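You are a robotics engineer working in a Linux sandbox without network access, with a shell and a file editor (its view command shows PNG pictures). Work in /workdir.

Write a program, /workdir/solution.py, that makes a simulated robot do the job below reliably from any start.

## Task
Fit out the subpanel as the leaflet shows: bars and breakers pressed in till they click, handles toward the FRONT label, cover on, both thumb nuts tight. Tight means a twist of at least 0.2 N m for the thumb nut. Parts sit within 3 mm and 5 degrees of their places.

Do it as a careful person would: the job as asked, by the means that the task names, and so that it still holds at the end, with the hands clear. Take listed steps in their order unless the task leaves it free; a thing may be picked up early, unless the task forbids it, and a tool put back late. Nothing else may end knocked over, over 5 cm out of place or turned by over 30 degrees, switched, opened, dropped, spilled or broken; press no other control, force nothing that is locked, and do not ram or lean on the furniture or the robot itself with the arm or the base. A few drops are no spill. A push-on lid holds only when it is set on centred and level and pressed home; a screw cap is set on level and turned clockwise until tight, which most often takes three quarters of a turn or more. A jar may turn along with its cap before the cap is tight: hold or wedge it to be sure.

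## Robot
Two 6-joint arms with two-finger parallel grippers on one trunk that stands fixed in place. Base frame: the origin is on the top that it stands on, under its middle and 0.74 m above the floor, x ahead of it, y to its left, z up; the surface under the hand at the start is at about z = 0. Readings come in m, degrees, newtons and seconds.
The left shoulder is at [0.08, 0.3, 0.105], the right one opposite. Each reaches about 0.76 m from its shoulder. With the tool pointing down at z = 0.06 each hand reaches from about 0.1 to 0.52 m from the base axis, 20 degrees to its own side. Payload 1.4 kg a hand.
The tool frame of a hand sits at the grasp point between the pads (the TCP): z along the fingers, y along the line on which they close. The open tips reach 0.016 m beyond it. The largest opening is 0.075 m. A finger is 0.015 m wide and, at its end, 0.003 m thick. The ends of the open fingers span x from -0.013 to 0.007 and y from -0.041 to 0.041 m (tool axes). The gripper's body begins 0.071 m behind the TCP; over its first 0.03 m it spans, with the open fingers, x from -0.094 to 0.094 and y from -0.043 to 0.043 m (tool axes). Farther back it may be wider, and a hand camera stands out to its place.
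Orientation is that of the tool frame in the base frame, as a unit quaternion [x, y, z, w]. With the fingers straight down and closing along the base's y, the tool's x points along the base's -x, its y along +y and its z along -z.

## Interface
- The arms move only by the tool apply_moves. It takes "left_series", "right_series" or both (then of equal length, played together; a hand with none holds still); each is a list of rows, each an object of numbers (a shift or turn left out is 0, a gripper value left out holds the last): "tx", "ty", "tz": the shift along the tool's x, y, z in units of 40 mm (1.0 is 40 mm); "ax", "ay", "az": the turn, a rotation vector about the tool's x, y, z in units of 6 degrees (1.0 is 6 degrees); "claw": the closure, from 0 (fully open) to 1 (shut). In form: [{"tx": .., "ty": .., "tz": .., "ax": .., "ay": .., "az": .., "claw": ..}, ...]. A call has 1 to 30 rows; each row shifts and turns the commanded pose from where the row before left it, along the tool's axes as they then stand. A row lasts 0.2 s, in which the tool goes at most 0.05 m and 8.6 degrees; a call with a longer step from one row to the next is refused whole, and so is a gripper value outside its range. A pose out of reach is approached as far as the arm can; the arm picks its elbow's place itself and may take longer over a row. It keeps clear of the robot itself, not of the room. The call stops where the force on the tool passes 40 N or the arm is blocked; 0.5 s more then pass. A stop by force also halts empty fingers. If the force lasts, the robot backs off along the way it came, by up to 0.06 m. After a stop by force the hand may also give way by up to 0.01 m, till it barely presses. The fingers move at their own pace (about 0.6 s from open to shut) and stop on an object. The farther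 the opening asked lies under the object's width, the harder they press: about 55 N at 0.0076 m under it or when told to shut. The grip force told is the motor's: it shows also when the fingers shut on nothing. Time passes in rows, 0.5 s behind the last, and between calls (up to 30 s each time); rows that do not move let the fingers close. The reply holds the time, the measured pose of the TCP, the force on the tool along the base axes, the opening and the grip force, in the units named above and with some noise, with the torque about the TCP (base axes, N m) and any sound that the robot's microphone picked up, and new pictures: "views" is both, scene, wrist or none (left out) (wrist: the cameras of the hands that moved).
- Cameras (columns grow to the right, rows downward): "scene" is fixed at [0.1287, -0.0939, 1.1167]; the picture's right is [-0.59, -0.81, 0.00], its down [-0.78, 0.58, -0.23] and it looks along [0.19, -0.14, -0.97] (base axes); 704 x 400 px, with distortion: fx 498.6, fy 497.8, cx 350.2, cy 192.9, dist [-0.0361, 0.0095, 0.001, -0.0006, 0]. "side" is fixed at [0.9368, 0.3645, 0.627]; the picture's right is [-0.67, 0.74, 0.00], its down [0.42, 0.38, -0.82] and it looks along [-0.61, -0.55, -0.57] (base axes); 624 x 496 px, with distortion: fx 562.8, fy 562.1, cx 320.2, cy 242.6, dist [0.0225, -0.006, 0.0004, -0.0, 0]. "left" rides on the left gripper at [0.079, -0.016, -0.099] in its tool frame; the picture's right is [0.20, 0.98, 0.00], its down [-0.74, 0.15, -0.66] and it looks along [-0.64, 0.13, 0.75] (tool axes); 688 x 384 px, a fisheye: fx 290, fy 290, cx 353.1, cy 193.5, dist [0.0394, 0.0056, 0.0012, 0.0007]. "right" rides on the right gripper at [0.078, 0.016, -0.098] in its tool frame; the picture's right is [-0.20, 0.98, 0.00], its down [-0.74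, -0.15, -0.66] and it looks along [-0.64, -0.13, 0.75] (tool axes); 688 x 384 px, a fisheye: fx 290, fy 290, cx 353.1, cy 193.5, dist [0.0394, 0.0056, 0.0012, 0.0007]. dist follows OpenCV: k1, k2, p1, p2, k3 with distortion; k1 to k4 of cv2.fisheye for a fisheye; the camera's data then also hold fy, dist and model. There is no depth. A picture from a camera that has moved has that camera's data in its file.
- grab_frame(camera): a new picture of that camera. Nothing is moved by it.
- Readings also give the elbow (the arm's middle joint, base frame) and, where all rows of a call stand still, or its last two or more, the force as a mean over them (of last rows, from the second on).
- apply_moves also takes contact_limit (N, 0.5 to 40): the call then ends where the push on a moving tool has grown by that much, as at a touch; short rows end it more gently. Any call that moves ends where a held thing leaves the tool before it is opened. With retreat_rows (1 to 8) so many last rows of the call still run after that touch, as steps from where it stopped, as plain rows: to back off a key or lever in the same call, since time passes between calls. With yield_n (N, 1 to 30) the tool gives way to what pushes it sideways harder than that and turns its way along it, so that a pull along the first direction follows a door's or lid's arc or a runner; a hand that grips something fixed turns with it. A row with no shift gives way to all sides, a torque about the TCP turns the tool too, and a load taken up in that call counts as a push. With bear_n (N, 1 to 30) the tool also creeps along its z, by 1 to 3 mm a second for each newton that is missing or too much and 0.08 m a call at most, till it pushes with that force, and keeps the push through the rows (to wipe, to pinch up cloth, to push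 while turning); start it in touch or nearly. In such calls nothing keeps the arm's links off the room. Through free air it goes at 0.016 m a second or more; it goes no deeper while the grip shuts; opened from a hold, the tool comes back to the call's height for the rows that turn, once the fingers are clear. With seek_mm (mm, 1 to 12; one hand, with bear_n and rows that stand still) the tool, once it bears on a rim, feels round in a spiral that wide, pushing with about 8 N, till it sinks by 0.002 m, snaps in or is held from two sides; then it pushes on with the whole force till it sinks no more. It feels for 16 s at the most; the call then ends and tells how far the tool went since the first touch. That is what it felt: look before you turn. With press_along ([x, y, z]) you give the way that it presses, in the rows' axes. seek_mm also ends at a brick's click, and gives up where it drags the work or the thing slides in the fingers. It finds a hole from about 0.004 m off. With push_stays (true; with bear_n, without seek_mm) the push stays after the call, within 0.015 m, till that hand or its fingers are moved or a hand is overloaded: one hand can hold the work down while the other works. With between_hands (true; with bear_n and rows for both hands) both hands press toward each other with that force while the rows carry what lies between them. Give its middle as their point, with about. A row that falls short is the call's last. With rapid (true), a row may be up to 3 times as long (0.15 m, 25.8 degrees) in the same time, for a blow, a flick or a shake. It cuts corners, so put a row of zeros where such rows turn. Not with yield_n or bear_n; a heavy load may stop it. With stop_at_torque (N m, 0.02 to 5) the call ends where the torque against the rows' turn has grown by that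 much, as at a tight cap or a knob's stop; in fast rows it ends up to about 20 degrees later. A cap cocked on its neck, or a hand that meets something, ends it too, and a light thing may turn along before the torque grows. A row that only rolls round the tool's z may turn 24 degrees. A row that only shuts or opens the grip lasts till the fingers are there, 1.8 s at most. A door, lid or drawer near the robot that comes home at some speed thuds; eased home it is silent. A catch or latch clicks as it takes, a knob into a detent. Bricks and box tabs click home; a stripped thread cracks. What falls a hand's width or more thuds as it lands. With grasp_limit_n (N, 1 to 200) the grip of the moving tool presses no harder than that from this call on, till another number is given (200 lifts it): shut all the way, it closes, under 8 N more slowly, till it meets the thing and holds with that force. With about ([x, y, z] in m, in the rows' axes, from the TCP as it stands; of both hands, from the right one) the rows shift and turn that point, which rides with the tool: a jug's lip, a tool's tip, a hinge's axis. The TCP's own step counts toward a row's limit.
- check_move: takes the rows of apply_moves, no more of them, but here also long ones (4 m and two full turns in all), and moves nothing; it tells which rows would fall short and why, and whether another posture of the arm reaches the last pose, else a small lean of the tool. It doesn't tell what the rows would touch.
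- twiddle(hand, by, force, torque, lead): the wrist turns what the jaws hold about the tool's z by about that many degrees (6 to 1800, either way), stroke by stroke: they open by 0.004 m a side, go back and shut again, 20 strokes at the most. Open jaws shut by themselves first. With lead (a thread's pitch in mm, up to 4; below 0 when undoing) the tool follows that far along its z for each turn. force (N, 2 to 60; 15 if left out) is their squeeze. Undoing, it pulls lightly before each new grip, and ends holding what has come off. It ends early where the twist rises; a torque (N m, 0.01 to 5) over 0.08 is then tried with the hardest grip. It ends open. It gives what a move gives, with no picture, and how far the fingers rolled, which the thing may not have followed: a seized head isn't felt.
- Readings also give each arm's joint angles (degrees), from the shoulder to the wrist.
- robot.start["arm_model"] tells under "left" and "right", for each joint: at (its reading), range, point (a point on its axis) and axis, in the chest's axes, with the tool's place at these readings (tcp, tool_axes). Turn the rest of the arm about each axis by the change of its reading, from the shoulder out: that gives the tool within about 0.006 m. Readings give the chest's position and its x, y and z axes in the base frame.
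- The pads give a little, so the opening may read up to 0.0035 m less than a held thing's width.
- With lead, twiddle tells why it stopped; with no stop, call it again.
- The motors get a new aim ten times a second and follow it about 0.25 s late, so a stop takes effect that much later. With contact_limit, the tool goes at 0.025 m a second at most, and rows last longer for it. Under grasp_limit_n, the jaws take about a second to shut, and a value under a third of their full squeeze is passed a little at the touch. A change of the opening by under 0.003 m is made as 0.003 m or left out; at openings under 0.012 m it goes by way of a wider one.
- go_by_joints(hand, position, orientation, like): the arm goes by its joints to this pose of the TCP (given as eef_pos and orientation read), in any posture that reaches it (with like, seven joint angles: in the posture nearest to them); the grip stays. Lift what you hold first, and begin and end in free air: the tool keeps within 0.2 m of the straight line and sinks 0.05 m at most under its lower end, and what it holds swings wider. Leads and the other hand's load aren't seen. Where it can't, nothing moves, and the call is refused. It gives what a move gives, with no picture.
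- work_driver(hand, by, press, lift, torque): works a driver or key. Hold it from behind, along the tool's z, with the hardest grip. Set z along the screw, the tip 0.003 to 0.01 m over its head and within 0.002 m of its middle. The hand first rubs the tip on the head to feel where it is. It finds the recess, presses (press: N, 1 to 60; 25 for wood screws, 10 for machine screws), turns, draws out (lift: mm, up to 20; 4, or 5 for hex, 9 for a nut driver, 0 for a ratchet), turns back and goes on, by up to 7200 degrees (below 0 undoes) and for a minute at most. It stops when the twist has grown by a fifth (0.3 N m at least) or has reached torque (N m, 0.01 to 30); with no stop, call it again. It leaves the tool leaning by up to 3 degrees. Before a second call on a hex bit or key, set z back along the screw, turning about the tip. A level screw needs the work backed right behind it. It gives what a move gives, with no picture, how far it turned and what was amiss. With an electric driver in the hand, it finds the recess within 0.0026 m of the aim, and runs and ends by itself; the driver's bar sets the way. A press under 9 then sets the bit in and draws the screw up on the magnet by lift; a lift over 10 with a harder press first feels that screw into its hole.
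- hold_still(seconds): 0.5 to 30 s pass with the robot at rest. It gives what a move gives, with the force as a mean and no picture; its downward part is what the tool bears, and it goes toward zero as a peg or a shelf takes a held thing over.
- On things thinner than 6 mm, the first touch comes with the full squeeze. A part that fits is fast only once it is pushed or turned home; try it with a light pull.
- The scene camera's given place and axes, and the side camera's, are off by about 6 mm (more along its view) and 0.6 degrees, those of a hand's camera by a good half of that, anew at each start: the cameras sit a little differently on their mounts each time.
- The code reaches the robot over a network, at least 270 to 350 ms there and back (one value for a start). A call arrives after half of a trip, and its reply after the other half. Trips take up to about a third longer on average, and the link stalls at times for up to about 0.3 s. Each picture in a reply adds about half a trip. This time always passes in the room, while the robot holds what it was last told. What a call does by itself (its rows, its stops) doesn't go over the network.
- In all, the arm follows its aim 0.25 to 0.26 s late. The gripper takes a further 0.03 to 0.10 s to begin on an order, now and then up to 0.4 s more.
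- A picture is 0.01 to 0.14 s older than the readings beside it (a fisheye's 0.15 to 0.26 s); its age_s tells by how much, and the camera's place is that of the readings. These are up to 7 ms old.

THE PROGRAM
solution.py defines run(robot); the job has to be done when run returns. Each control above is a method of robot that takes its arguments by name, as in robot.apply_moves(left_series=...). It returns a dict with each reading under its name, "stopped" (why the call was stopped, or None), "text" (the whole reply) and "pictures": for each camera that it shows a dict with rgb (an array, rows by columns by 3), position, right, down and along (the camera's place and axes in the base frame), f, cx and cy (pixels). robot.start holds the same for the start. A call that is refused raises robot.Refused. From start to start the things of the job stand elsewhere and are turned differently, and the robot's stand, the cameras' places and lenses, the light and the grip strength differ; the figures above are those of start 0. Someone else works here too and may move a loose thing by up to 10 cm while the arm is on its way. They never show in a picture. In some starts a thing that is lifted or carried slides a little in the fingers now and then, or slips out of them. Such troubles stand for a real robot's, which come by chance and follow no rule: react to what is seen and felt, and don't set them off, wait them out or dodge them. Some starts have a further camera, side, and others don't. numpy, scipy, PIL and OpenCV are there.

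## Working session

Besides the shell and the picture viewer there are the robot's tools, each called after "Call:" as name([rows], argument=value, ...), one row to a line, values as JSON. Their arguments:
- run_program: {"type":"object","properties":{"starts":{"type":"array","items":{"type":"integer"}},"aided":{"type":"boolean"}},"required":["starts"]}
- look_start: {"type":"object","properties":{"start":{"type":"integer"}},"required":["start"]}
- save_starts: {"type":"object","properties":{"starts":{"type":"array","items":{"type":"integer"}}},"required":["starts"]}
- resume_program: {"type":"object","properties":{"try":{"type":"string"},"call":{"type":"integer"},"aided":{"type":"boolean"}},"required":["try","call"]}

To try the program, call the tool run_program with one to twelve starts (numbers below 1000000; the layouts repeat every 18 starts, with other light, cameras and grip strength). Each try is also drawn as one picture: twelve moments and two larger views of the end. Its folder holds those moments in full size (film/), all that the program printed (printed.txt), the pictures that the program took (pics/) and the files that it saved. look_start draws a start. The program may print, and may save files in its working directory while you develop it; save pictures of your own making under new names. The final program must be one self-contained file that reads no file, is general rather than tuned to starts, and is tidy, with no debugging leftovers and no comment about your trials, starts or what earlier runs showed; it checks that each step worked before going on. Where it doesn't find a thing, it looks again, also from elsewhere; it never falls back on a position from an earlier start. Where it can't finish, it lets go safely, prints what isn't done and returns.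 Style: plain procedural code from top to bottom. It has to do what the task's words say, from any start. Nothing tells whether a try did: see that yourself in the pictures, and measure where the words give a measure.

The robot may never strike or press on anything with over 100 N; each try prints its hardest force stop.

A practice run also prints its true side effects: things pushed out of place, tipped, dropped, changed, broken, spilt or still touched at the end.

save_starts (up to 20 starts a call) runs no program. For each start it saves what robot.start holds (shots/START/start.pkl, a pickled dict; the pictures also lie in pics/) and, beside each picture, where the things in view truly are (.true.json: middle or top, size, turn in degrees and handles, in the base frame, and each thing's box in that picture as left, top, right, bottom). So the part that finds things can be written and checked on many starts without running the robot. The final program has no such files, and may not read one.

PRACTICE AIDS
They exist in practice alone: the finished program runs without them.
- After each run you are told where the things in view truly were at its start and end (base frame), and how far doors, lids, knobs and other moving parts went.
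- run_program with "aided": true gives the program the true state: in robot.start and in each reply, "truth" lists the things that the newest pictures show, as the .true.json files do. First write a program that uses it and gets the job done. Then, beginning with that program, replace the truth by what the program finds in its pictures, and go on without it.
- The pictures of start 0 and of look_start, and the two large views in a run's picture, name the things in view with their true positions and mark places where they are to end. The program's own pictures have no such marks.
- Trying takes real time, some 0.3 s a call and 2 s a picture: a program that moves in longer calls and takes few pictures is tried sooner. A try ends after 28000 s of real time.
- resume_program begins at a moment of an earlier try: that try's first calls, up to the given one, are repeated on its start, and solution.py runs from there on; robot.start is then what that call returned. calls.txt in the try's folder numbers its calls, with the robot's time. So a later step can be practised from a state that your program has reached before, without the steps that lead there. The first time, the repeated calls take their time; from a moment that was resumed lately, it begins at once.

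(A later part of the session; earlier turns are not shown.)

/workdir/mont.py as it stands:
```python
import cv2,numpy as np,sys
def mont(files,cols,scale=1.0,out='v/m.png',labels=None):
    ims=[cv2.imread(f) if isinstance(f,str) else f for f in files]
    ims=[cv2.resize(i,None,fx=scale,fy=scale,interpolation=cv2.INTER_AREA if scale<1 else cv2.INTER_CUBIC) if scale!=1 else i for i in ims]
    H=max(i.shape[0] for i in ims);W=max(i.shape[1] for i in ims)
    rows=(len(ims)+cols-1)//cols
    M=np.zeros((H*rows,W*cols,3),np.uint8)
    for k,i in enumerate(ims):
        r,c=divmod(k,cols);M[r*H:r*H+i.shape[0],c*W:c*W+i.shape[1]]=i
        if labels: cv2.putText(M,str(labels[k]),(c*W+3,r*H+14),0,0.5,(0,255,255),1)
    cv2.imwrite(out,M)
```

View /workdir/v/m1.png

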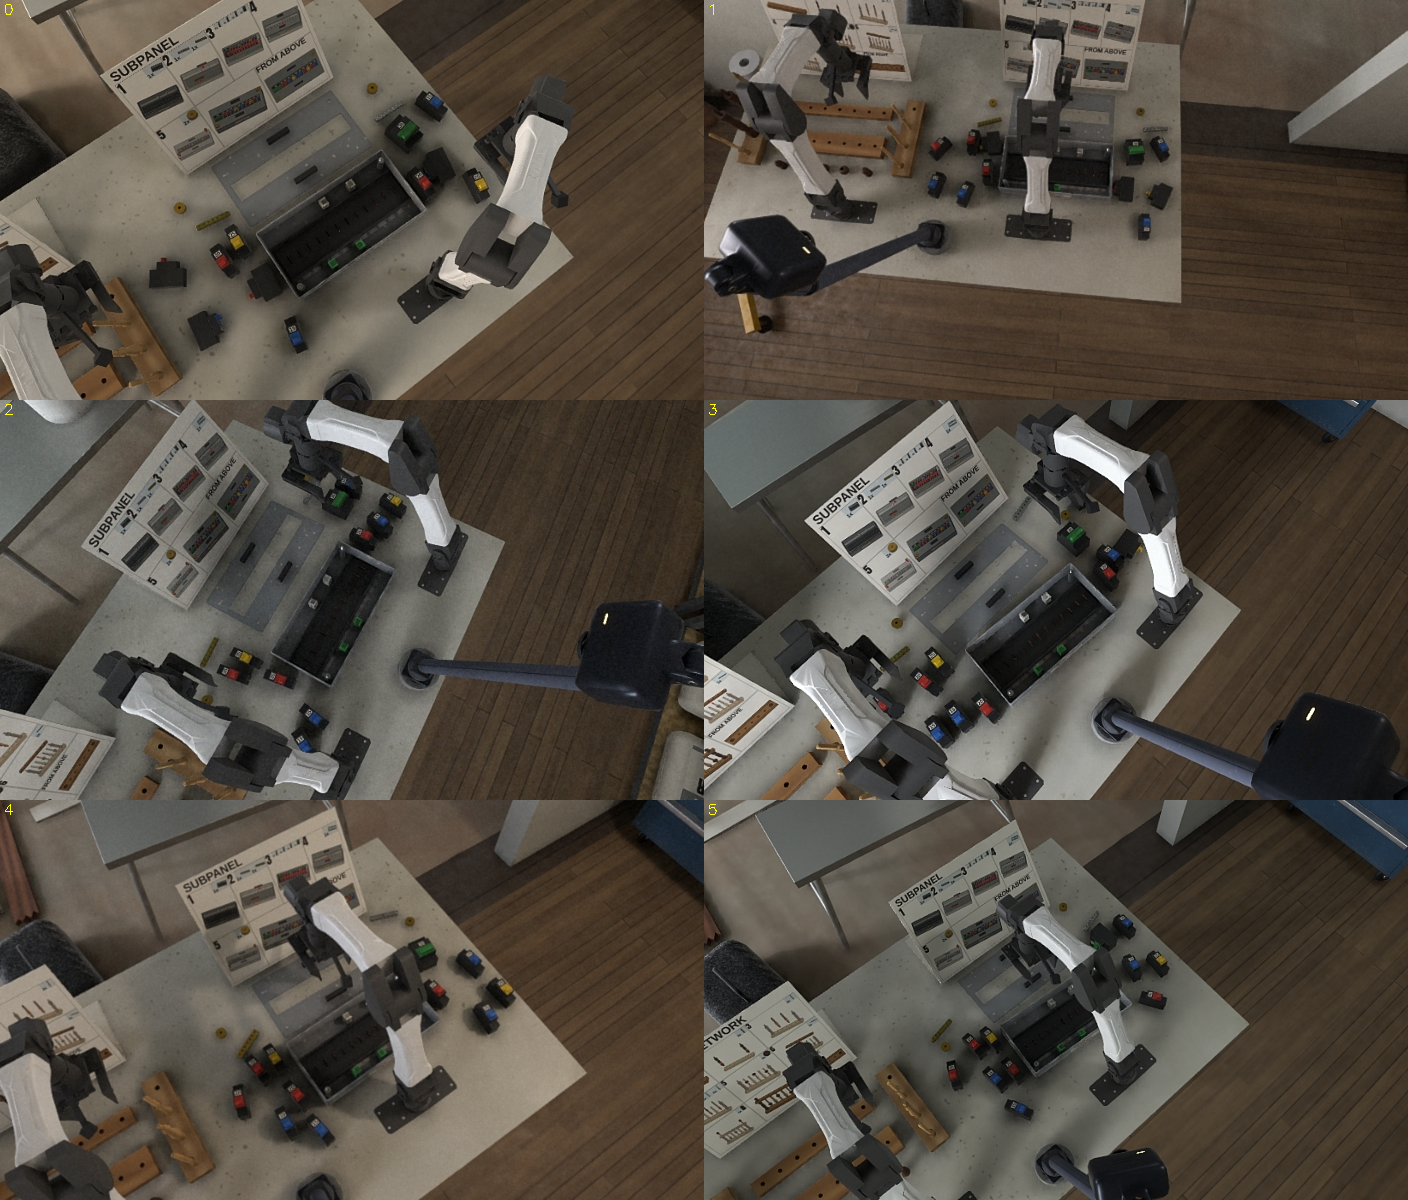

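View /workdir/v/m2.png

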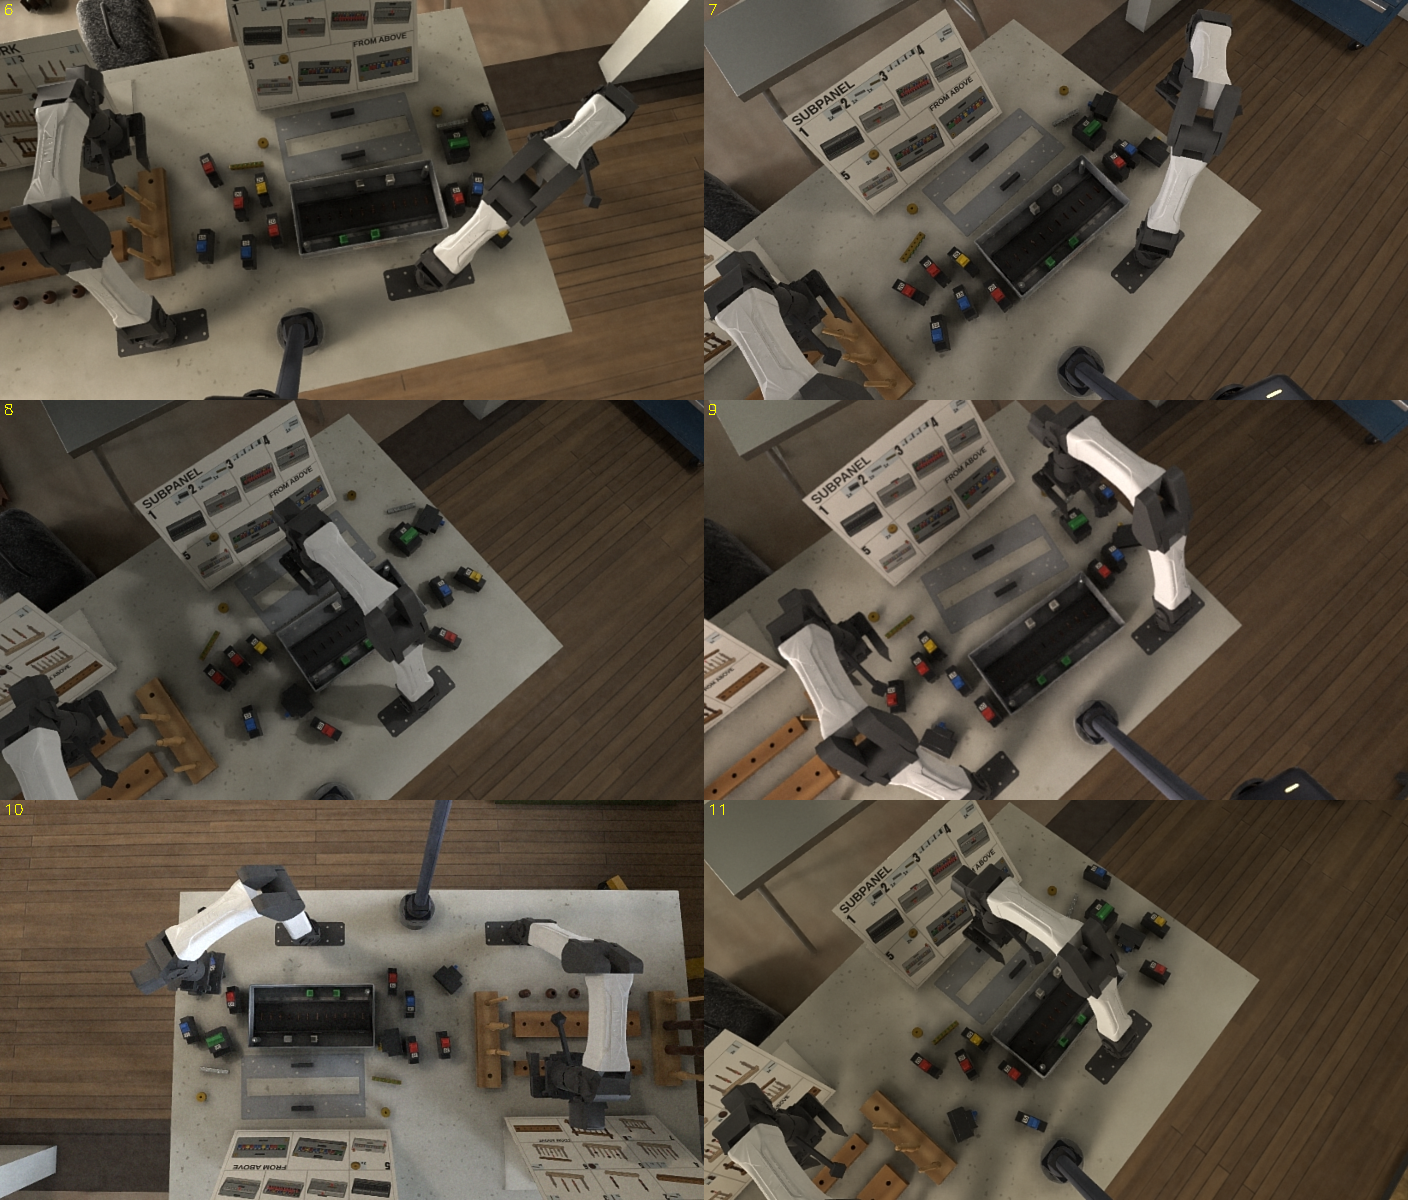

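View /workdir/v/m3.png

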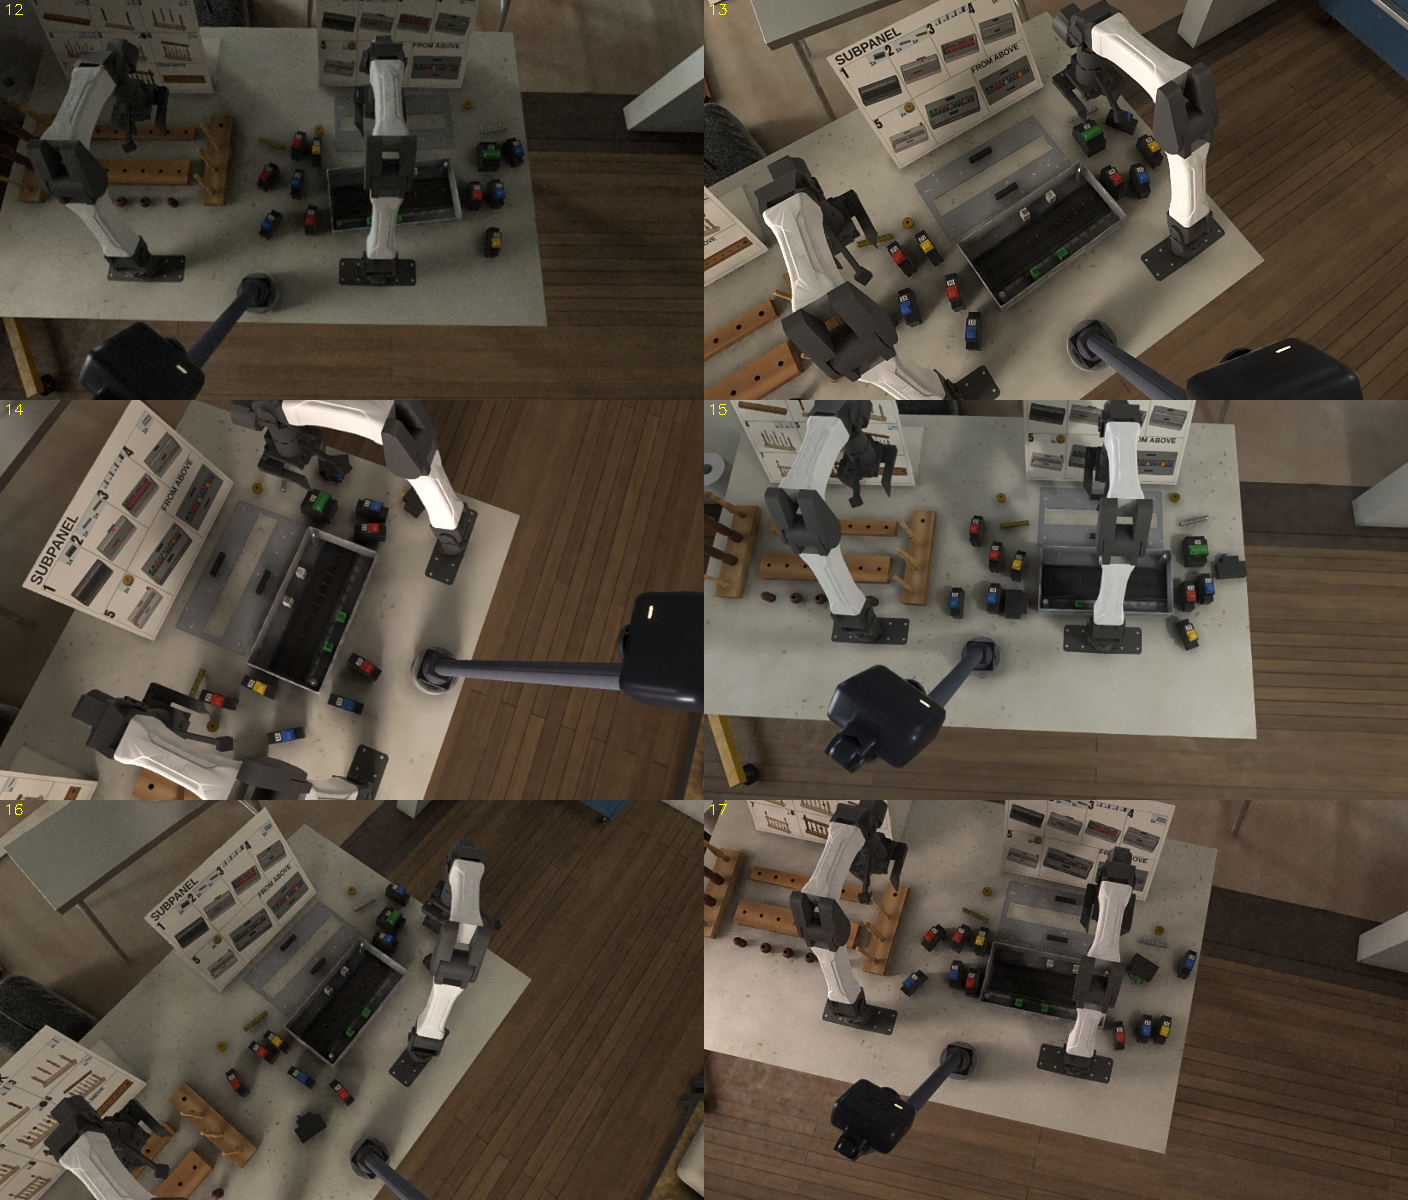

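View /workdir/v/z.png

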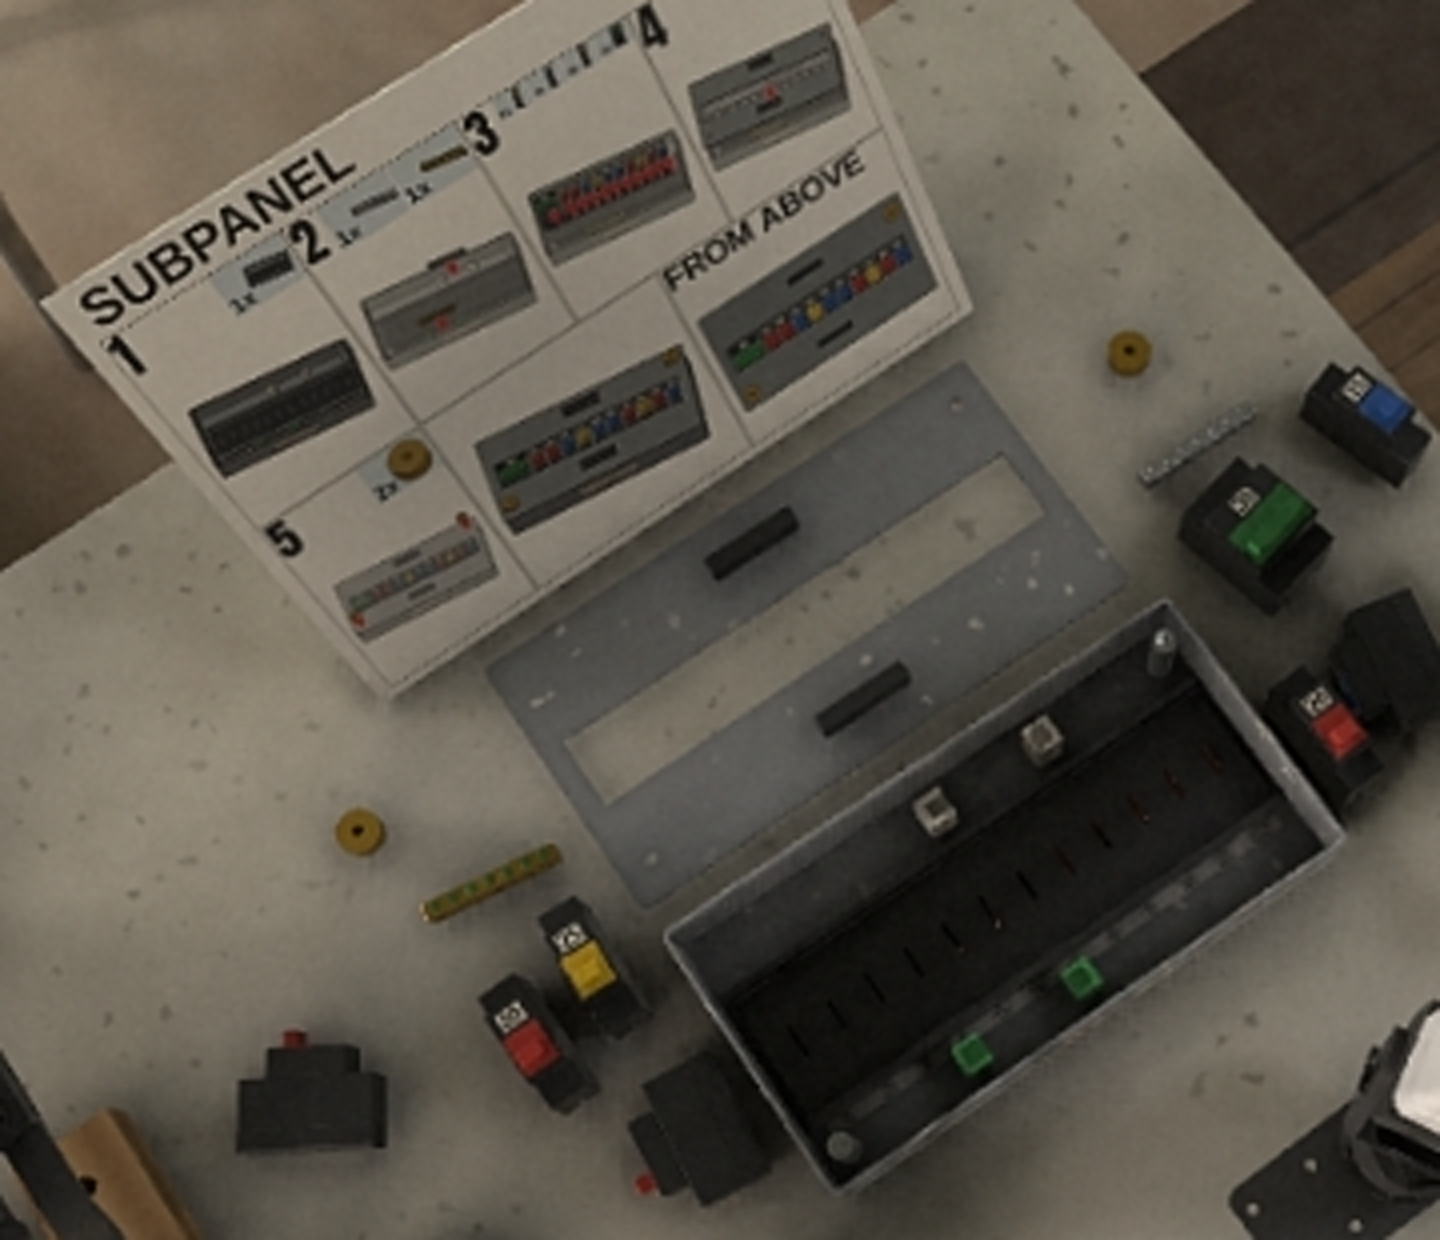

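```bash
cd /workdir; cat > tr.py <<'E'
import json,glob,pickle,numpy as np
def truth(s):
    T={}
    for f in sorted(glob.glob(f'shots/{s}/pics/*.true.json')):
        for t in json.load(open(f))['things']:
            T[(t['name'],tuple(t['centre']))]=t
    return list(T.values())
def start(s): return pickle.load(open(f'shots/{s}/start.pkl','rb'))
E
python3 -c "
from tr import *
for s in range(18):
    d=start(s)
    print('==',s,'L',d['left_eef_pos'],'R',d['right_eef_pos'],'sh',d['arm_model']['right']['point'][0],d['chest position'],list(d['pictures']), 'scene',d['pictures']['scene']['position'],d['pictures']['scene']['rgb'].shape)
    T=truth(s)
    T.sort(key=lambda t:t['name'])
    print('   '+' | '.join('%s %d,%d y%d%s'%(t['name'].split()[0][:5]+('B' if 'bar' in t['name'] else ''),t['centre'][0]*1000,t['centre'][1]*1000,t['yaw'],' T%d'%t['tilt'] if t['tilt'] else '') for t in T))
"
```

```text
== 0 L [0.3974, 0.2955, 0.1312] R [0.16, -0.5415, 0.1265] sh [0.06, -0.3, -0.0409] [0.0001, -0.0001, 0.1049] ['scene', 'right', 'left', 'side'] scene [ 0.1287 -0.0939  1.1167] (400, 704, 3)
   blue 162,14 y-103 | blue 277,-454 y-112 T90 | blue 283,158 y73 T90 | blue 399,-538 y-76 | brassB 475,25 y-100 | green 382,-442 y-79 | panel 497,-205 y-91 | red 292,17 y-106 T90 | red 265,-400 y-90 | red 380,52 y-90 | red 435,167 y139 T90 | silveB 452,-455 y-91 | subpa 296,-202 y-91 | thumb 543,70 y-67 | yello 398,4 y-93 | yello 188,-499 y-102
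== 1 L [0.3962, 0.2963, 0.115] R [0.3973, -0.2964, 0.1203] sh [0.06, -0.3, -0.0409] [0.0, -0.0002, 0.105] ['scene', 'right', 'left', 'side'] scene [-0.1537 -0.3649  1.1076] (400, 704, 3)
   blue 139,-72 y-104 | blue 88,-611 y91 | blue 160,20 y-101 | blue 342,-655 y-60 | brassB 393,-106 y-69 | green 324,-575 y-80 | panel 445,-340 y-90 | red 216,-129 y-84 | red 203,-545 y-100 T90 | red 311,-70 y-94 | red 280,31 y-123 | silveB 416,-645 y-81 | subpa 245,-340 y-90 | thumb 461,-108 y-122 | yello 314,-120 y-86 T90 | yello 195,-654 y-120 T90
== 2 L [0.3972, 0.296, 0.1154] R [0.3969, -0.2955, 0.1205] sh [0.06, -0.3, -0.0409] [-0.0002, -0.0, 0.1051] ['scene', 'right', 'left', 'side'] scene [0.0977 0.1828 1.066 ] (400, 704, 3)
   blue 172,215 y-100 | blue 255,-305 y-104 | blue 163,278 y-115 | blue 382,-365 y-83 | brassB 483,200 y-86 | green 386,-308 y-91 | panel 478,-73 y-90 | red 289,177 y-83 | red 276,-247 y-89 | red 394,218 y-83 | red 332,335 y12 T90 | silveB 473,-316 y-92 | subpa 247,-33 y-92 | thumb 423,302 y-80 | yello 388,170 y-87 | yello 250,-374 y-99
== 3 L [0.3965, 0.2958, 0.1155] R [0.3982, -0.2964, 0.1202] sh [0.06, -0.3, -0.0409] [-0.0001, -0.0001, 0.1051] ['scene', 'right', 'left', 'side'] scene [0.0428 0.1269 1.0275] (400, 704, 3)
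   blue 265,230 y-98 | blue 265,-305 y-90 | blue 273,283 y-97 | blue 459,-389 y-104 | brassB 482,245 y-94 | green 373,-283 y-93 | panel 469,-29 y-89 | red 232,175 y-93 | red 241,-260 y-100 | red 378,229 y-85 | red 408,322 y-93 | silveB 546,-267 y103 T90 | subpa 259,-42 y-96 | thumb 546,183 y-71 | yello 390,176 y-93 | yello 251,-370 y-1 T90
== 4 L [0.3974, 0.296, 0.123] R [0.3977, -0.2961, 0.1261] sh [0.06, -0.3, -0.0409] [-0.0001, 0.0001, 0.1052] ['scene', 'right', 'left', 'side'] scene [-0.0693 -0.047   1.1356] (400, 704, 3)
   blue 120,-75 y-80 | blue 122,-559 y-97 | blue 173,-22 y-92 | blue 260,-622 y-83 | brassB 395,-38 y-62 T90 | green 352,-536 y-97 | panel 445,-290 y-90 | red 214,-72 y-80 | red 242,-493 y-83 | red 316,-27 y-82 | red 272,41 y-108 | silveB 513,-528 y-108 | subpa 250,-283 y-88 | thumb 454,4 y-110 | yello 317,-74 y-89 | yello 153,-635 y-87
== 5 L [0.3966, 0.2964, 0.1253] R [0.397, -0.2963, 0.1207] sh [0.06, -0.3, -0.0409] [-0.0002, 0.0001, 0.105] ['scene', 'right', 'left', 'side'] scene [-0.1014  0.0972  1.4308] (400, 704, 3)
   blue 271,-22 y-85 | blue 274,-535 y-104 | blue 166,-20 y-64 | blue 391,-615 y-88 | brassB 484,5 y-77 | green 401,-526 y-102 T90 | panel 495,-290 y-90 | red 259,-74 y-90 | red 161,-508 y-58 | red 382,-36 y-86 | red 351,54 y-113 | silveB 476,-558 y-73 | subpa 280,-284 y-94 | thumb 436,24 y48 | yello 366,-83 y-90 | yello 234,-603 y-95
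== 6 L [0.3963, 0.296, 0.1292] R [0.1881, -0.6282, 0.1033] sh [0.06, -0.3, -0.0409] [0.0, 0.0001, 0.105] ['scene', 'right', 'left', 'side'] scene [-0.059  -0.1022  1.0804] (400, 704, 3)
   blue 194,84 y-97 | blue 233,-452 y-110 | blue 227,178 y-99 | blue 404,-525 y-82 | brassB 408,63 y-95 | green 350,-438 y-91 | panel 440,-191 y-89 | red 231,19 y-89 | red 218,-400 y-90 | red 310,86 y-95 | red 408,146 y-76 | silveB 414,-450 y-89 | subpa 238,-197 y-91 | thumb 458,16 y-88 | yello 334,31 y-88 | yello 125,-468 y-59
== 7 L [0.3981, 0.2957, 0.1232] R [0.1891, -0.6281, 0.1094] sh [0.06, -0.3, -0.0409] [0.0, -0.0001, 0.105] ['scene', 'right', 'left', 'side'] scene [0.0252 0.0545 1.0373] (400, 704, 3)
   blue 278,73 y-107 | blue 265,-455 y-90 | blue 268,154 y-122 | blue 413,-526 y-169 T90 | brassB 469,75 y-76 T90 | green 373,-434 y-88 | panel 483,-202 y-90 | red 239,12 y-96 | red 261,-410 y-98 | red 380,75 y-90 | red 383,144 y-73 | silveB 454,-433 y-103 | subpa 264,-193 y-94 | thumb 542,15 y-93 | yello 350,15 y-86 | yello 223,-523 y86 T90
== 8 L [0.3969, 0.2964, 0.116] R [0.397, -0.2968, 0.1217] sh [0.06, -0.3, -0.0409] [-0.0001, -0.0002, 0.1049] ['scene', 'right', 'left', 'side'] scene [ 0.1205 -0.1278  1.1403] (400, 704, 3)
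   blue 236,-63 y-97 T90 | blue 228,-522 y-99 | blue 262,37 y-108 | blue 392,-635 y16 T90 | brassB 480,18 y-65 | green 395,-544 y-84 | panel 495,-290 y-90 | red 143,-89 y-67 | red 133,-450 y-66 | red 402,-19 y-83 | red 395,41 y-77 | silveB 474,-599 y-112 | subpa 299,-292 y-93 | thumb 537,-63 y-164 | yello 392,-79 y-79 | yello 208,-602 y-70
== 9 L [0.3977, 0.296, 0.11] R [0.3972, -0.2959, 0.1204] sh [0.06, -0.3, -0.0409] [0.0001, -0.0, 0.1051] ['scene', 'right', 'left', 'side'] scene [0.0683 0.0634 1.0435] (400, 704, 3)
   blue 275,178 y-93 | blue 263,-302 y-94 | blue 203,289 y107 T90 | blue 403,-399 y-91 | brassB 477,210 y-90 | green 392,-288 y-95 | panel 437,-55 y-100 | red 177,169 y-90 | red 253,-249 y-89 | red 353,220 y-91 | red 341,309 y-121 | silveB 463,-305 y-84 | subpa 210,-38 y-93 | thumb 537,244 y-118 | yello 382,176 y-89 | yello 290,-375 y140 T90
== 10 L [0.3973, 0.2957, 0.1256] R [0.1602, -0.542, 0.1247] sh [0.06, -0.3, -0.0409] [0.0, -0.0001, 0.105] ['scene', 'right', 'left', 'side'] scene [ 0.3521 -0.1792  1.1627] (400, 704, 3)
   blue 265,-25 y-90 | blue 153,-561 y-69 | blue 187,95 y-55 T90 | blue 332,-625 y-71 | brassB 471,-88 y-99 | green 365,-542 y-67 | panel 487,-317 y-89 | red 202,-71 y-91 | red 251,-506 y-82 | red 388,-19 y-84 | red 375,66 y-84 | silveB 442,-559 y-97 | subpa 295,-290 y-90 | thumb 556,-92 y-113 | yello 369,-81 y91 T90 | yello 198,-617 y-89
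== 11 L [0.3987, 0.2965, 0.1164] R [0.3952, -0.2963, 0.1227] sh [0.06, -0.3, -0.0409] [-0.0, -0.0, 0.1051] ['scene', 'right', 'left', 'side'] scene [ 0.0532 -0.0304  1.141 ] (400, 704, 3)
   blue 109,-21 y-73 | blue 214,-541 y-88 T90 | blue 229,80 y55 T90 | blue 393,-632 y-81 | brassB 416,-47 y-97 | green 311,-546 y-90 | panel 445,-290 y-90 | red 216,-78 y-88 | red 106,-508 y-81 | red 316,-23 y-109 | red 390,42 y-86 | silveB 393,-523 y-71 | subpa 236,-282 y-89 | thumb 469,-2 y-118 | yello 339,-81 y-86 | yello 183,-617 y-90
== 12 L [0.3951, 0.2957, 0.1138] R [0.3979, -0.2966, 0.1202] sh [0.06, -0.3, -0.0409] [0.0001, 0.0003, 0.1052] ['scene', 'right', 'left', 'side'] scene [-0.0798 -0.225   1.1227] (400, 704, 3)
   blue 289,-86 y-98 | blue 270,-618 y-85 | blue 176,-20 y-116 | blue 392,-679 y-77 | brassB 413,-4 y-110 | green 378,-605 y-89 | panel 488,-349 y-87 | red 189,-126 y-96 | red 264,-558 y-91 | red 401,-81 y-103 | red 307,-4 y-117 | silveB 472,-637 y104 T90 | subpa 258,-340 y-83 | thumb 456,-135 y-110 | yello 383,-134 y-90 | yello 138,-598 y-97
== 13 L [0.3968, 0.2967, 0.12] R [0.3959, -0.2964, 0.1219] sh [0.06, -0.3, -0.0409] [-0.0, 0.0001, 0.1051] ['scene', 'right', 'left', 'side'] scene [-0.0352  0.105   1.0081] (400, 704, 3)
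   blue 158,183 y-124 | blue 235,-308 y-109 | blue 275,270 y-102 | blue 387,-370 y-60 | brassB 457,270 y-108 | green 395,-278 y-93 | panel 450,-37 y-89 | red 249,175 y-107 | red 267,-255 y-94 | red 379,236 y-86 | red 292,336 y-60 | silveB 465,-312 y-95 | subpa 253,-51 y-87 | thumb 450,189 y-107 | yello 367,176 y-89 | yello 284,-376 y-95
== 14 L [0.3963, 0.2957, 0.1149] R [0.3977, -0.2958, 0.1206] sh [0.06, -0.3, -0.0409] [-0.0001, -0.0, 0.1051] ['scene', 'right', 'left', 'side'] scene [0.1301 0.161  1.0824] (400, 704, 3)
   blue 151,137 y-86 | blue 261,-297 y-87 | blue 242,242 y-58 | blue 387,-369 y-70 T90 | brassB 469,225 y-88 | green 381,-261 y-92 | panel 487,-45 y-90 | red 144,49 y-101 | red 245,-243 y-71 | red 406,230 y-85 | red 294,331 y-70 | silveB 492,-310 y-75 | subpa 294,-29 y-90 | thumb 396,285 y-93 | yello 336,173 y-92 | yello 178,-372 y153 T90
== 15 L [0.397, 0.2958, 0.1153] R [0.3972, -0.2956, 0.1203] sh [0.06, -0.3, -0.0409] [0.0002, -0.0, 0.105] ['scene', 'right', 'left', 'side'] scene [-0.1051 -0.1969  1.1349] (400, 704, 3)
   blue 152,-19 y-93 | blue 198,-561 y-84 | blue 136,74 y-89 | blue 268,-633 y178 T90 | brassB 364,-56 y-81 | green 299,-537 y-86 | panel 395,-290 y-90 | red 141,-82 y82 T90 | red 177,-514 y-87 | red 264,-16 y-95 | red 336,41 y-94 | silveB 394,-544 y-74 | subpa 207,-302 y-90 | thumb 441,-14 y134 | yello 241,-77 y-101 | yello 77,-510 y-69
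== 16 L [0.3979, 0.2959, 0.1144] R [0.1895, -0.6282, 0.1184] sh [0.06, -0.3, -0.0409] [0.0, 0.0, 0.105] ['scene', 'right', 'left', 'side'] scene [ 0.0735 -0.011   1.1356] (400, 704, 3)
   blue 260,-43 y-83 | blue 328,-492 y-78 | blue 172,35 y156 T90 | blue 397,-643 y-86 | brassB 465,-80 y-100 | green 358,-558 y-88 | panel 494,-314 y-91 | red 154,-80 y-98 | red 172,-520 y-107 | red 385,-27 y-85 | red 381,73 y-104 | silveB 459,-563 y-108 | subpa 300,-282 y-89 | thumb 486,31 y-99 | yello 374,-73 y-86 | yello 247,-633 y-87
== 17 L [0.3978, 0.296, 0.1204] R [0.3975, -0.2959, 0.1206] sh [0.06, -0.3, -0.0409] [-0.0001, -0.0001, 0.105] ['scene', 'right', 'left', 'side'] scene [-0.0279 -0.2384  1.4309] (400, 704, 3)
   blue 223,66 y-84 | blue 189,-462 y-89 | blue 176,172 y-120 | blue 389,-544 y-99 | brassB 405,59 y-103 | green 341,-421 y-38 T90 | panel 444,-179 y-89 | red 211,18 y-86 | red 155,-397 y-74 | red 326,79 y-104 | red 311,153 y-117 | silveB 433,-443 y-90 | subpa 247,-183 y-89 | thumb 478,44 y-146 | yello 330,20 y-90 | yello 197,-510 y-95
```

Call:
look_start(start=17)

```text
t: 0.0
left_eef_pos: [0.3978, 0.296, 0.1204]
left_orientation: [0.0, 1.0, -0.003, -0.006]
left_force: [0.5, 0.0, 0.3]
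left_wrist_torque: [0.01, -0.02, 0.01]
left_width: 0.0749
left_finger_force: 0.1
left_joint angles: [0.4, 25.4, 0.0, 74.6, 80.7, 89.6, 0.4]
left_elbow: [0.1928, 0.299, 0.344]
right_eef_pos: [0.3975, -0.2959, 0.1206]
right_orientation: [0.001, 1.0, 0.003, -0.006]
right_force: [1.3, -0.3, 0.0]
right_wrist_torque: [0.01, 0.03, 0.02]
right_width: 0.0749
right_finger_force: 0.0
right_joint angles: [0.5, 25.3, 0.0, 74.7, 80.7, 89.6, 0.5]
right_elbow: [0.1932, -0.2989, 0.3439]
chest position: [-0.0001, -0.0001, 0.105]
chest axes: [[1.0, 0.0, 0.0], [0.0, 1.0, 0.0], [0.0, 0.0, 1.0]]
pictures: runs/002_start17/pics/000_scene.png, runs/002_start17/pics/000_right.png, runs/002_start17/pics/000_left.png, runs/002_start17/pics/000_side.png
```

View /workdir/shots/2/pics/000_right.png

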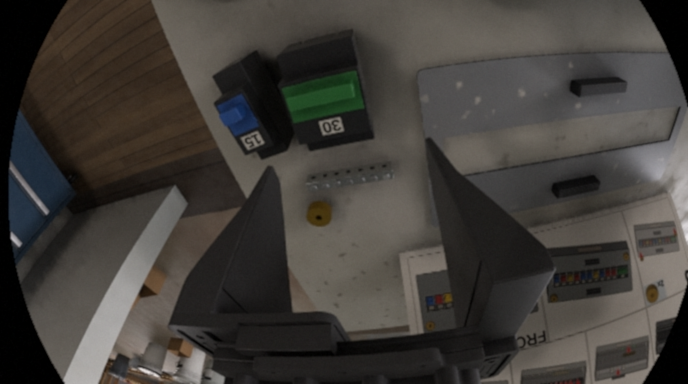

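View /workdir/shots/4/pics/000_right.png

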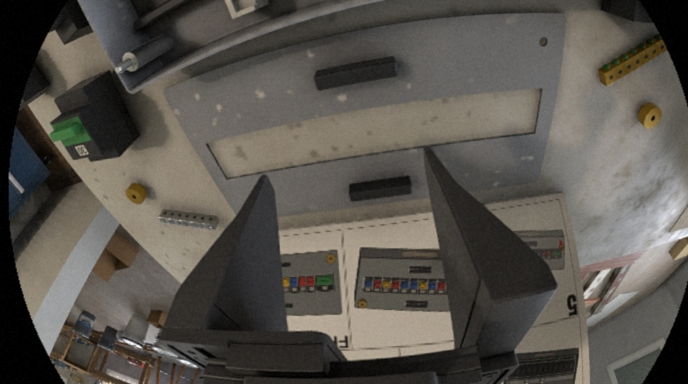

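```bash
cd /workdir; python3 -c "
from mont import *
mont([f'shots/{i}/pics/000_side.png' for i in (0,1,2,3,5,6)],3,out='v/m1.png',labels=(0,1,2,3,5,6),scale=0.9)
"; ls runs/*
```

```text
pics
```

View /workdir/v/m1.png

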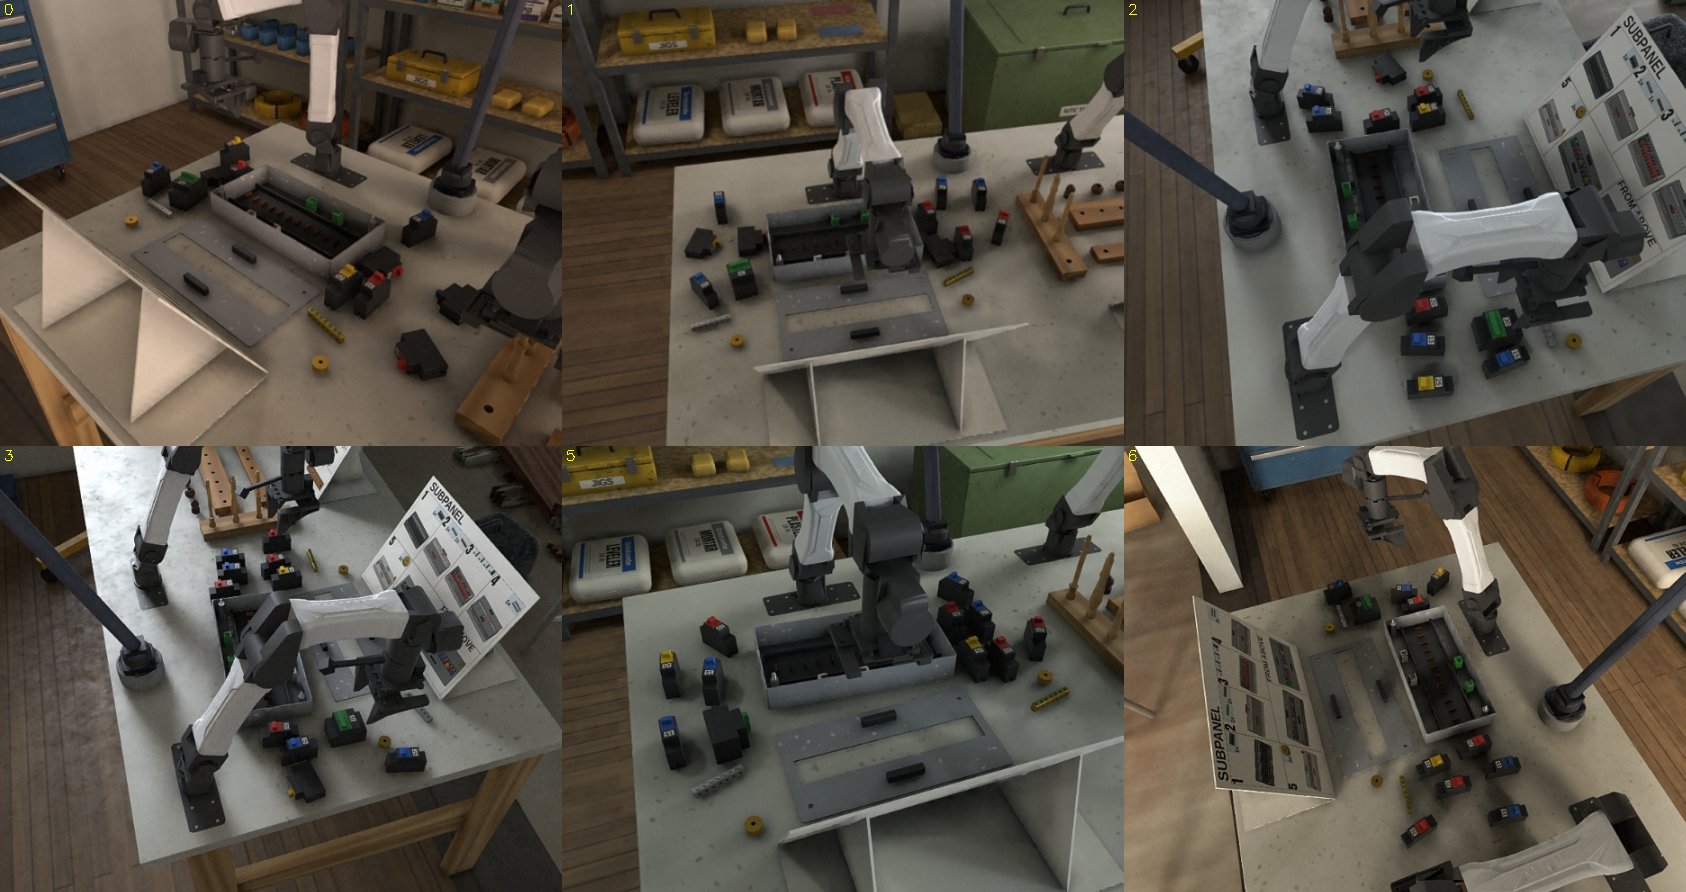

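```bash
cd /workdir; python3 -c "
from tr import *
np.set_printoptions(precision=4,suppress=True,linewidth=150)
for s in range(18):
    print(s,[(t['name'][:5],t['centre'][2],t['foot_top_z']) for t in truth(s) if t['tilt']])
from scipy.spatial.transform import Rotation as Ro
def fk(m,q):
    R=np.eye(3);p=np.zeros(3);pts=[];ax=[]
    for i in (0,1,3,4,5,6):
        a=np.array(m['axis'][i]);a/=np.linalg.norm(a);c=np.array(m['point'][i])
        pts.append(R@c+p);ax.append(R@a)
        Ri=Ro.from_rotvec(a*np.radians(q[i]-m['at'][i])).as_matrix()
        p=R@(c-Ri@c)+p;R=R@Ri
    return np.array(pts),np.array(ax),R@np.array(m['tcp'])+p,R@np.array(m['tool_axes']).T
for s in (0,6):
  for h in ('left','right'):
    m=start(s)['arm_model'][h]
    for x in fk(m,[0,0,0,90,90,90,0]): print(x)
    print()
"
python3 -c "
import pickle
d=pickle.load(open('/workdir/shots/7/start.pkl','rb'))
for c,p in d['pictures'].items(): print(c,{a:(b if a!='rgb' else b.shape) for a,b in p.items() if a in ('f','fy','cx','cy','dist','rgb')})
d=pickle.load(open('/workdir/shots/8/start.pkl','rb'))
for c,p in d['pictures'].items(): print(c,{a:(b if a!='rgb' else b.shape) for a,b in p.items() if a in ('f','fy','cx','cy','dist','rgb')})
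"; pip list 2>/dev/null; which gcc g++ cc
```

```text
0 [('red t', 0.012, [0.0, 0.024]), ('blue ', 0.012, [0.0, 0.024]), ('blue ', 0.012, [0.0, 0.024]), ('red t', 0.012, [0.0, 0.024])]
1 [('red t', 0.012, [0.0, 0.024]), ('yello', 0.012, [0.0, 0.024]), ('yello', 0.012, [0.0, 0.024])]
2 [('red t', 0.012, [0.0, 0.024])]
3 [('silve', 0.005, [0.0, 0.01]), ('yello', 0.012, [0.0, 0.024])]
4 [('brass', 0.005, [0.0, 0.01])]
5 [('green', 0.025, [0.0, 0.05])]
6 []
7 [('brass', 0.005, [0.0, 0.01]), ('yello', 0.012, [0.0, 0.024]), ('blue ', 0.012, [0.0, 0.024])]
8 [('blue ', 0.012, [0.0, 0.024]), ('blue ', 0.012, [0.0, 0.024])]
9 [('blue ', 0.012, [0.0, 0.024]), ('yello', 0.012, [0.0, 0.024])]
10 [('yello', 0.012, [0.0, 0.024]), ('blue ', 0.012, [0.0, 0.024])]
11 [('blue ', 0.012, [0.0, 0.024]), ('blue ', 0.012, [0.0, 0.024])]
12 [('silve', 0.005, [0.0, 0.01])]
13 []
14 [('yello', 0.012, [0.0, 0.024]), ('blue ', 0.012, [0.0, 0.024])]
15 [('red t', 0.012, [0.0, 0.024]), ('blue ', 0.012, [0.0, 0.024])]
16 [('blue ', 0.012, [0.0, 0.024])]
17 [('green', 0.025, [0.0, 0.05])]
[[ 0.06    0.3    -0.0409]
 [ 0.08    0.3    -0.    ]
 [ 0.08    0.3     0.264 ]
 [ 0.325   0.3     0.3241]
 [ 0.3644  0.3     0.2501]
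 [ 0.325   0.3     0.2148]]
[[ 0.      0.     -1.    ]
 [ 0.      1.      0.    ]
 [ 0.      1.     -0.    ]
 [ 0.      1.      0.    ]
 [ 1.     -0.      0.0001]
 [-0.0001 -0.0001  1.    ]]
[0.281  0.3    0.0837]
[[-1.      0.0001  0.0001]
 [ 0.0001  1.      0.0001]
 [-0.0001  0.0001 -1.    ]]

[[ 0.06   -0.3    -0.0409]
 [ 0.08   -0.3     0.    ]
 [ 0.0799 -0.3     0.264 ]
 [ 0.325  -0.3     0.324 ]
 [ 0.3645 -0.3     0.25  ]
 [ 0.325  -0.3     0.2147]]
[[ 0.      0.      1.    ]
 [ 0.0001  1.      0.    ]
 [ 0.0001  1.     -0.    ]
 [ 0.0001  1.      0.    ]
 [-1.      0.0001 -0.0001]
 [ 0.0001 -0.     -1.    ]]
[ 0.281  -0.3     0.0837]
[[-1.      0.0001  0.0001]
 [ 0.      1.     -0.    ]
 [-0.     -0.0001 -1.    ]]

[[ 0.06    0.3    -0.0409]
 [ 0.08    0.2999  0.    ]
 [ 0.0799  0.3     0.264 ]
 [ 0.325   0.3     0.324 ]
 [ 0.3644  0.3     0.25  ]
 [ 0.325   0.3     0.2147]]
[[ 0.      0.     -1.    ]
 [-0.      1.      0.    ]
 [-0.      1.      0.    ]
 [-0.      1.      0.    ]
 [ 1.      0.     -0.0002]
 [ 0.0002 -0.      1.    ]]
[0.281  0.3    0.0837]
[[-1.      0.0001 -0.0002]
 [ 0.0001  1.      0.    ]
 [ 0.0001 -0.0001 -1.    ]]

[[ 0.06   -0.3    -0.0409]
 [ 0.08   -0.3     0.    ]
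 [ 0.08   -0.3     0.264 ]
 [ 0.325  -0.3     0.324 ]
 [ 0.3645 -0.3     0.25  ]
 [ 0.325  -0.3     0.2147]]
[[ 0.      0.      1.    ]
 [ 0.      1.      0.    ]
 [ 0.      1.      0.    ]
 [ 0.      1.     -0.    ]
 [-1.      0.      0.0001]
 [-0.0001  0.     -1.    ]]
[ 0.281  -0.3     0.0837]
[[-1.     -0.0001 -0.0001]
 [-0.      1.      0.    ]
 [ 0.0001  0.     -1.    ]]

scene {'f': 453.0, 'cx': 350.2, 'cy': 192.9, 'fy': 452.3, 'dist': array([-0.0361,  0.0095,  0.001 , -0.0006,  0.    ]), 'rgb': (400, 704, 3)}
right {'f': 290.0, 'cx': 353.1, 'cy': 193.5, 'fy': 290.0, 'dist': array([0.0394, 0.0056, 0.0012, 0.0007]), 'rgb': (384, 688, 3)}
left {'f': 290.0, 'cx': 353.1, 'cy': 193.5, 'fy': 290.0, 'dist': array([0.0394, 0.0056, 0.0012, 0.0007]), 'rgb': (384, 688, 3)}
side {'f': 505.8, 'cx': 320.2, 'cy': 242.6, 'fy': 505.2, 'dist': array([ 0.0225, -0.006 ,  0.0004, -0.    ,  0.    ]), 'rgb': (496, 624, 3)}
scene {'f': 458.5, 'cx': 350.2, 'cy': 192.9, 'fy': 457.8, 'dist': array([-0.0361,  0.0095,  0.001 , -0.0006,  0.    ]), 'rgb': (400, 704, 3)}
right {'f': 290.0, 'cx': 353.1, 'cy': 193.5, 'fy': 290.0, 'dist': array([0.0394, 0.0056, 0.0012, 0.0007]), 'rgb': (384, 688, 3)}
left {'f': 290.0, 'cx': 353.1, 'cy': 193.5, 'fy': 290.0, 'dist': array([0.0394, 0.0056, 0.0012, 0.0007]), 'rgb': (384, 688, 3)}
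side {'f': 670.2, 'cx': 320.2, 'cy': 242.6, 'fy': 669.4, 'dist': array([ 0.0225, -0.006 ,  0.0004, -0.    ,  0.    ]), 'rgb': (496, 624, 3)}which: no gcc in (/usr/local/sbin:/usr/local/bin:/usr/sbin:/usr/bin:/sbin:/bin)
which: no g++ in (/usr/local/sbin:/usr/local/bin:/usr/sbin:/usr/bin:/sbin:/bin)
which: no cc in (/usr/local/sbin:/usr/local/bin:/usr/sbin:/usr/bin:/sbin:/bin)
```

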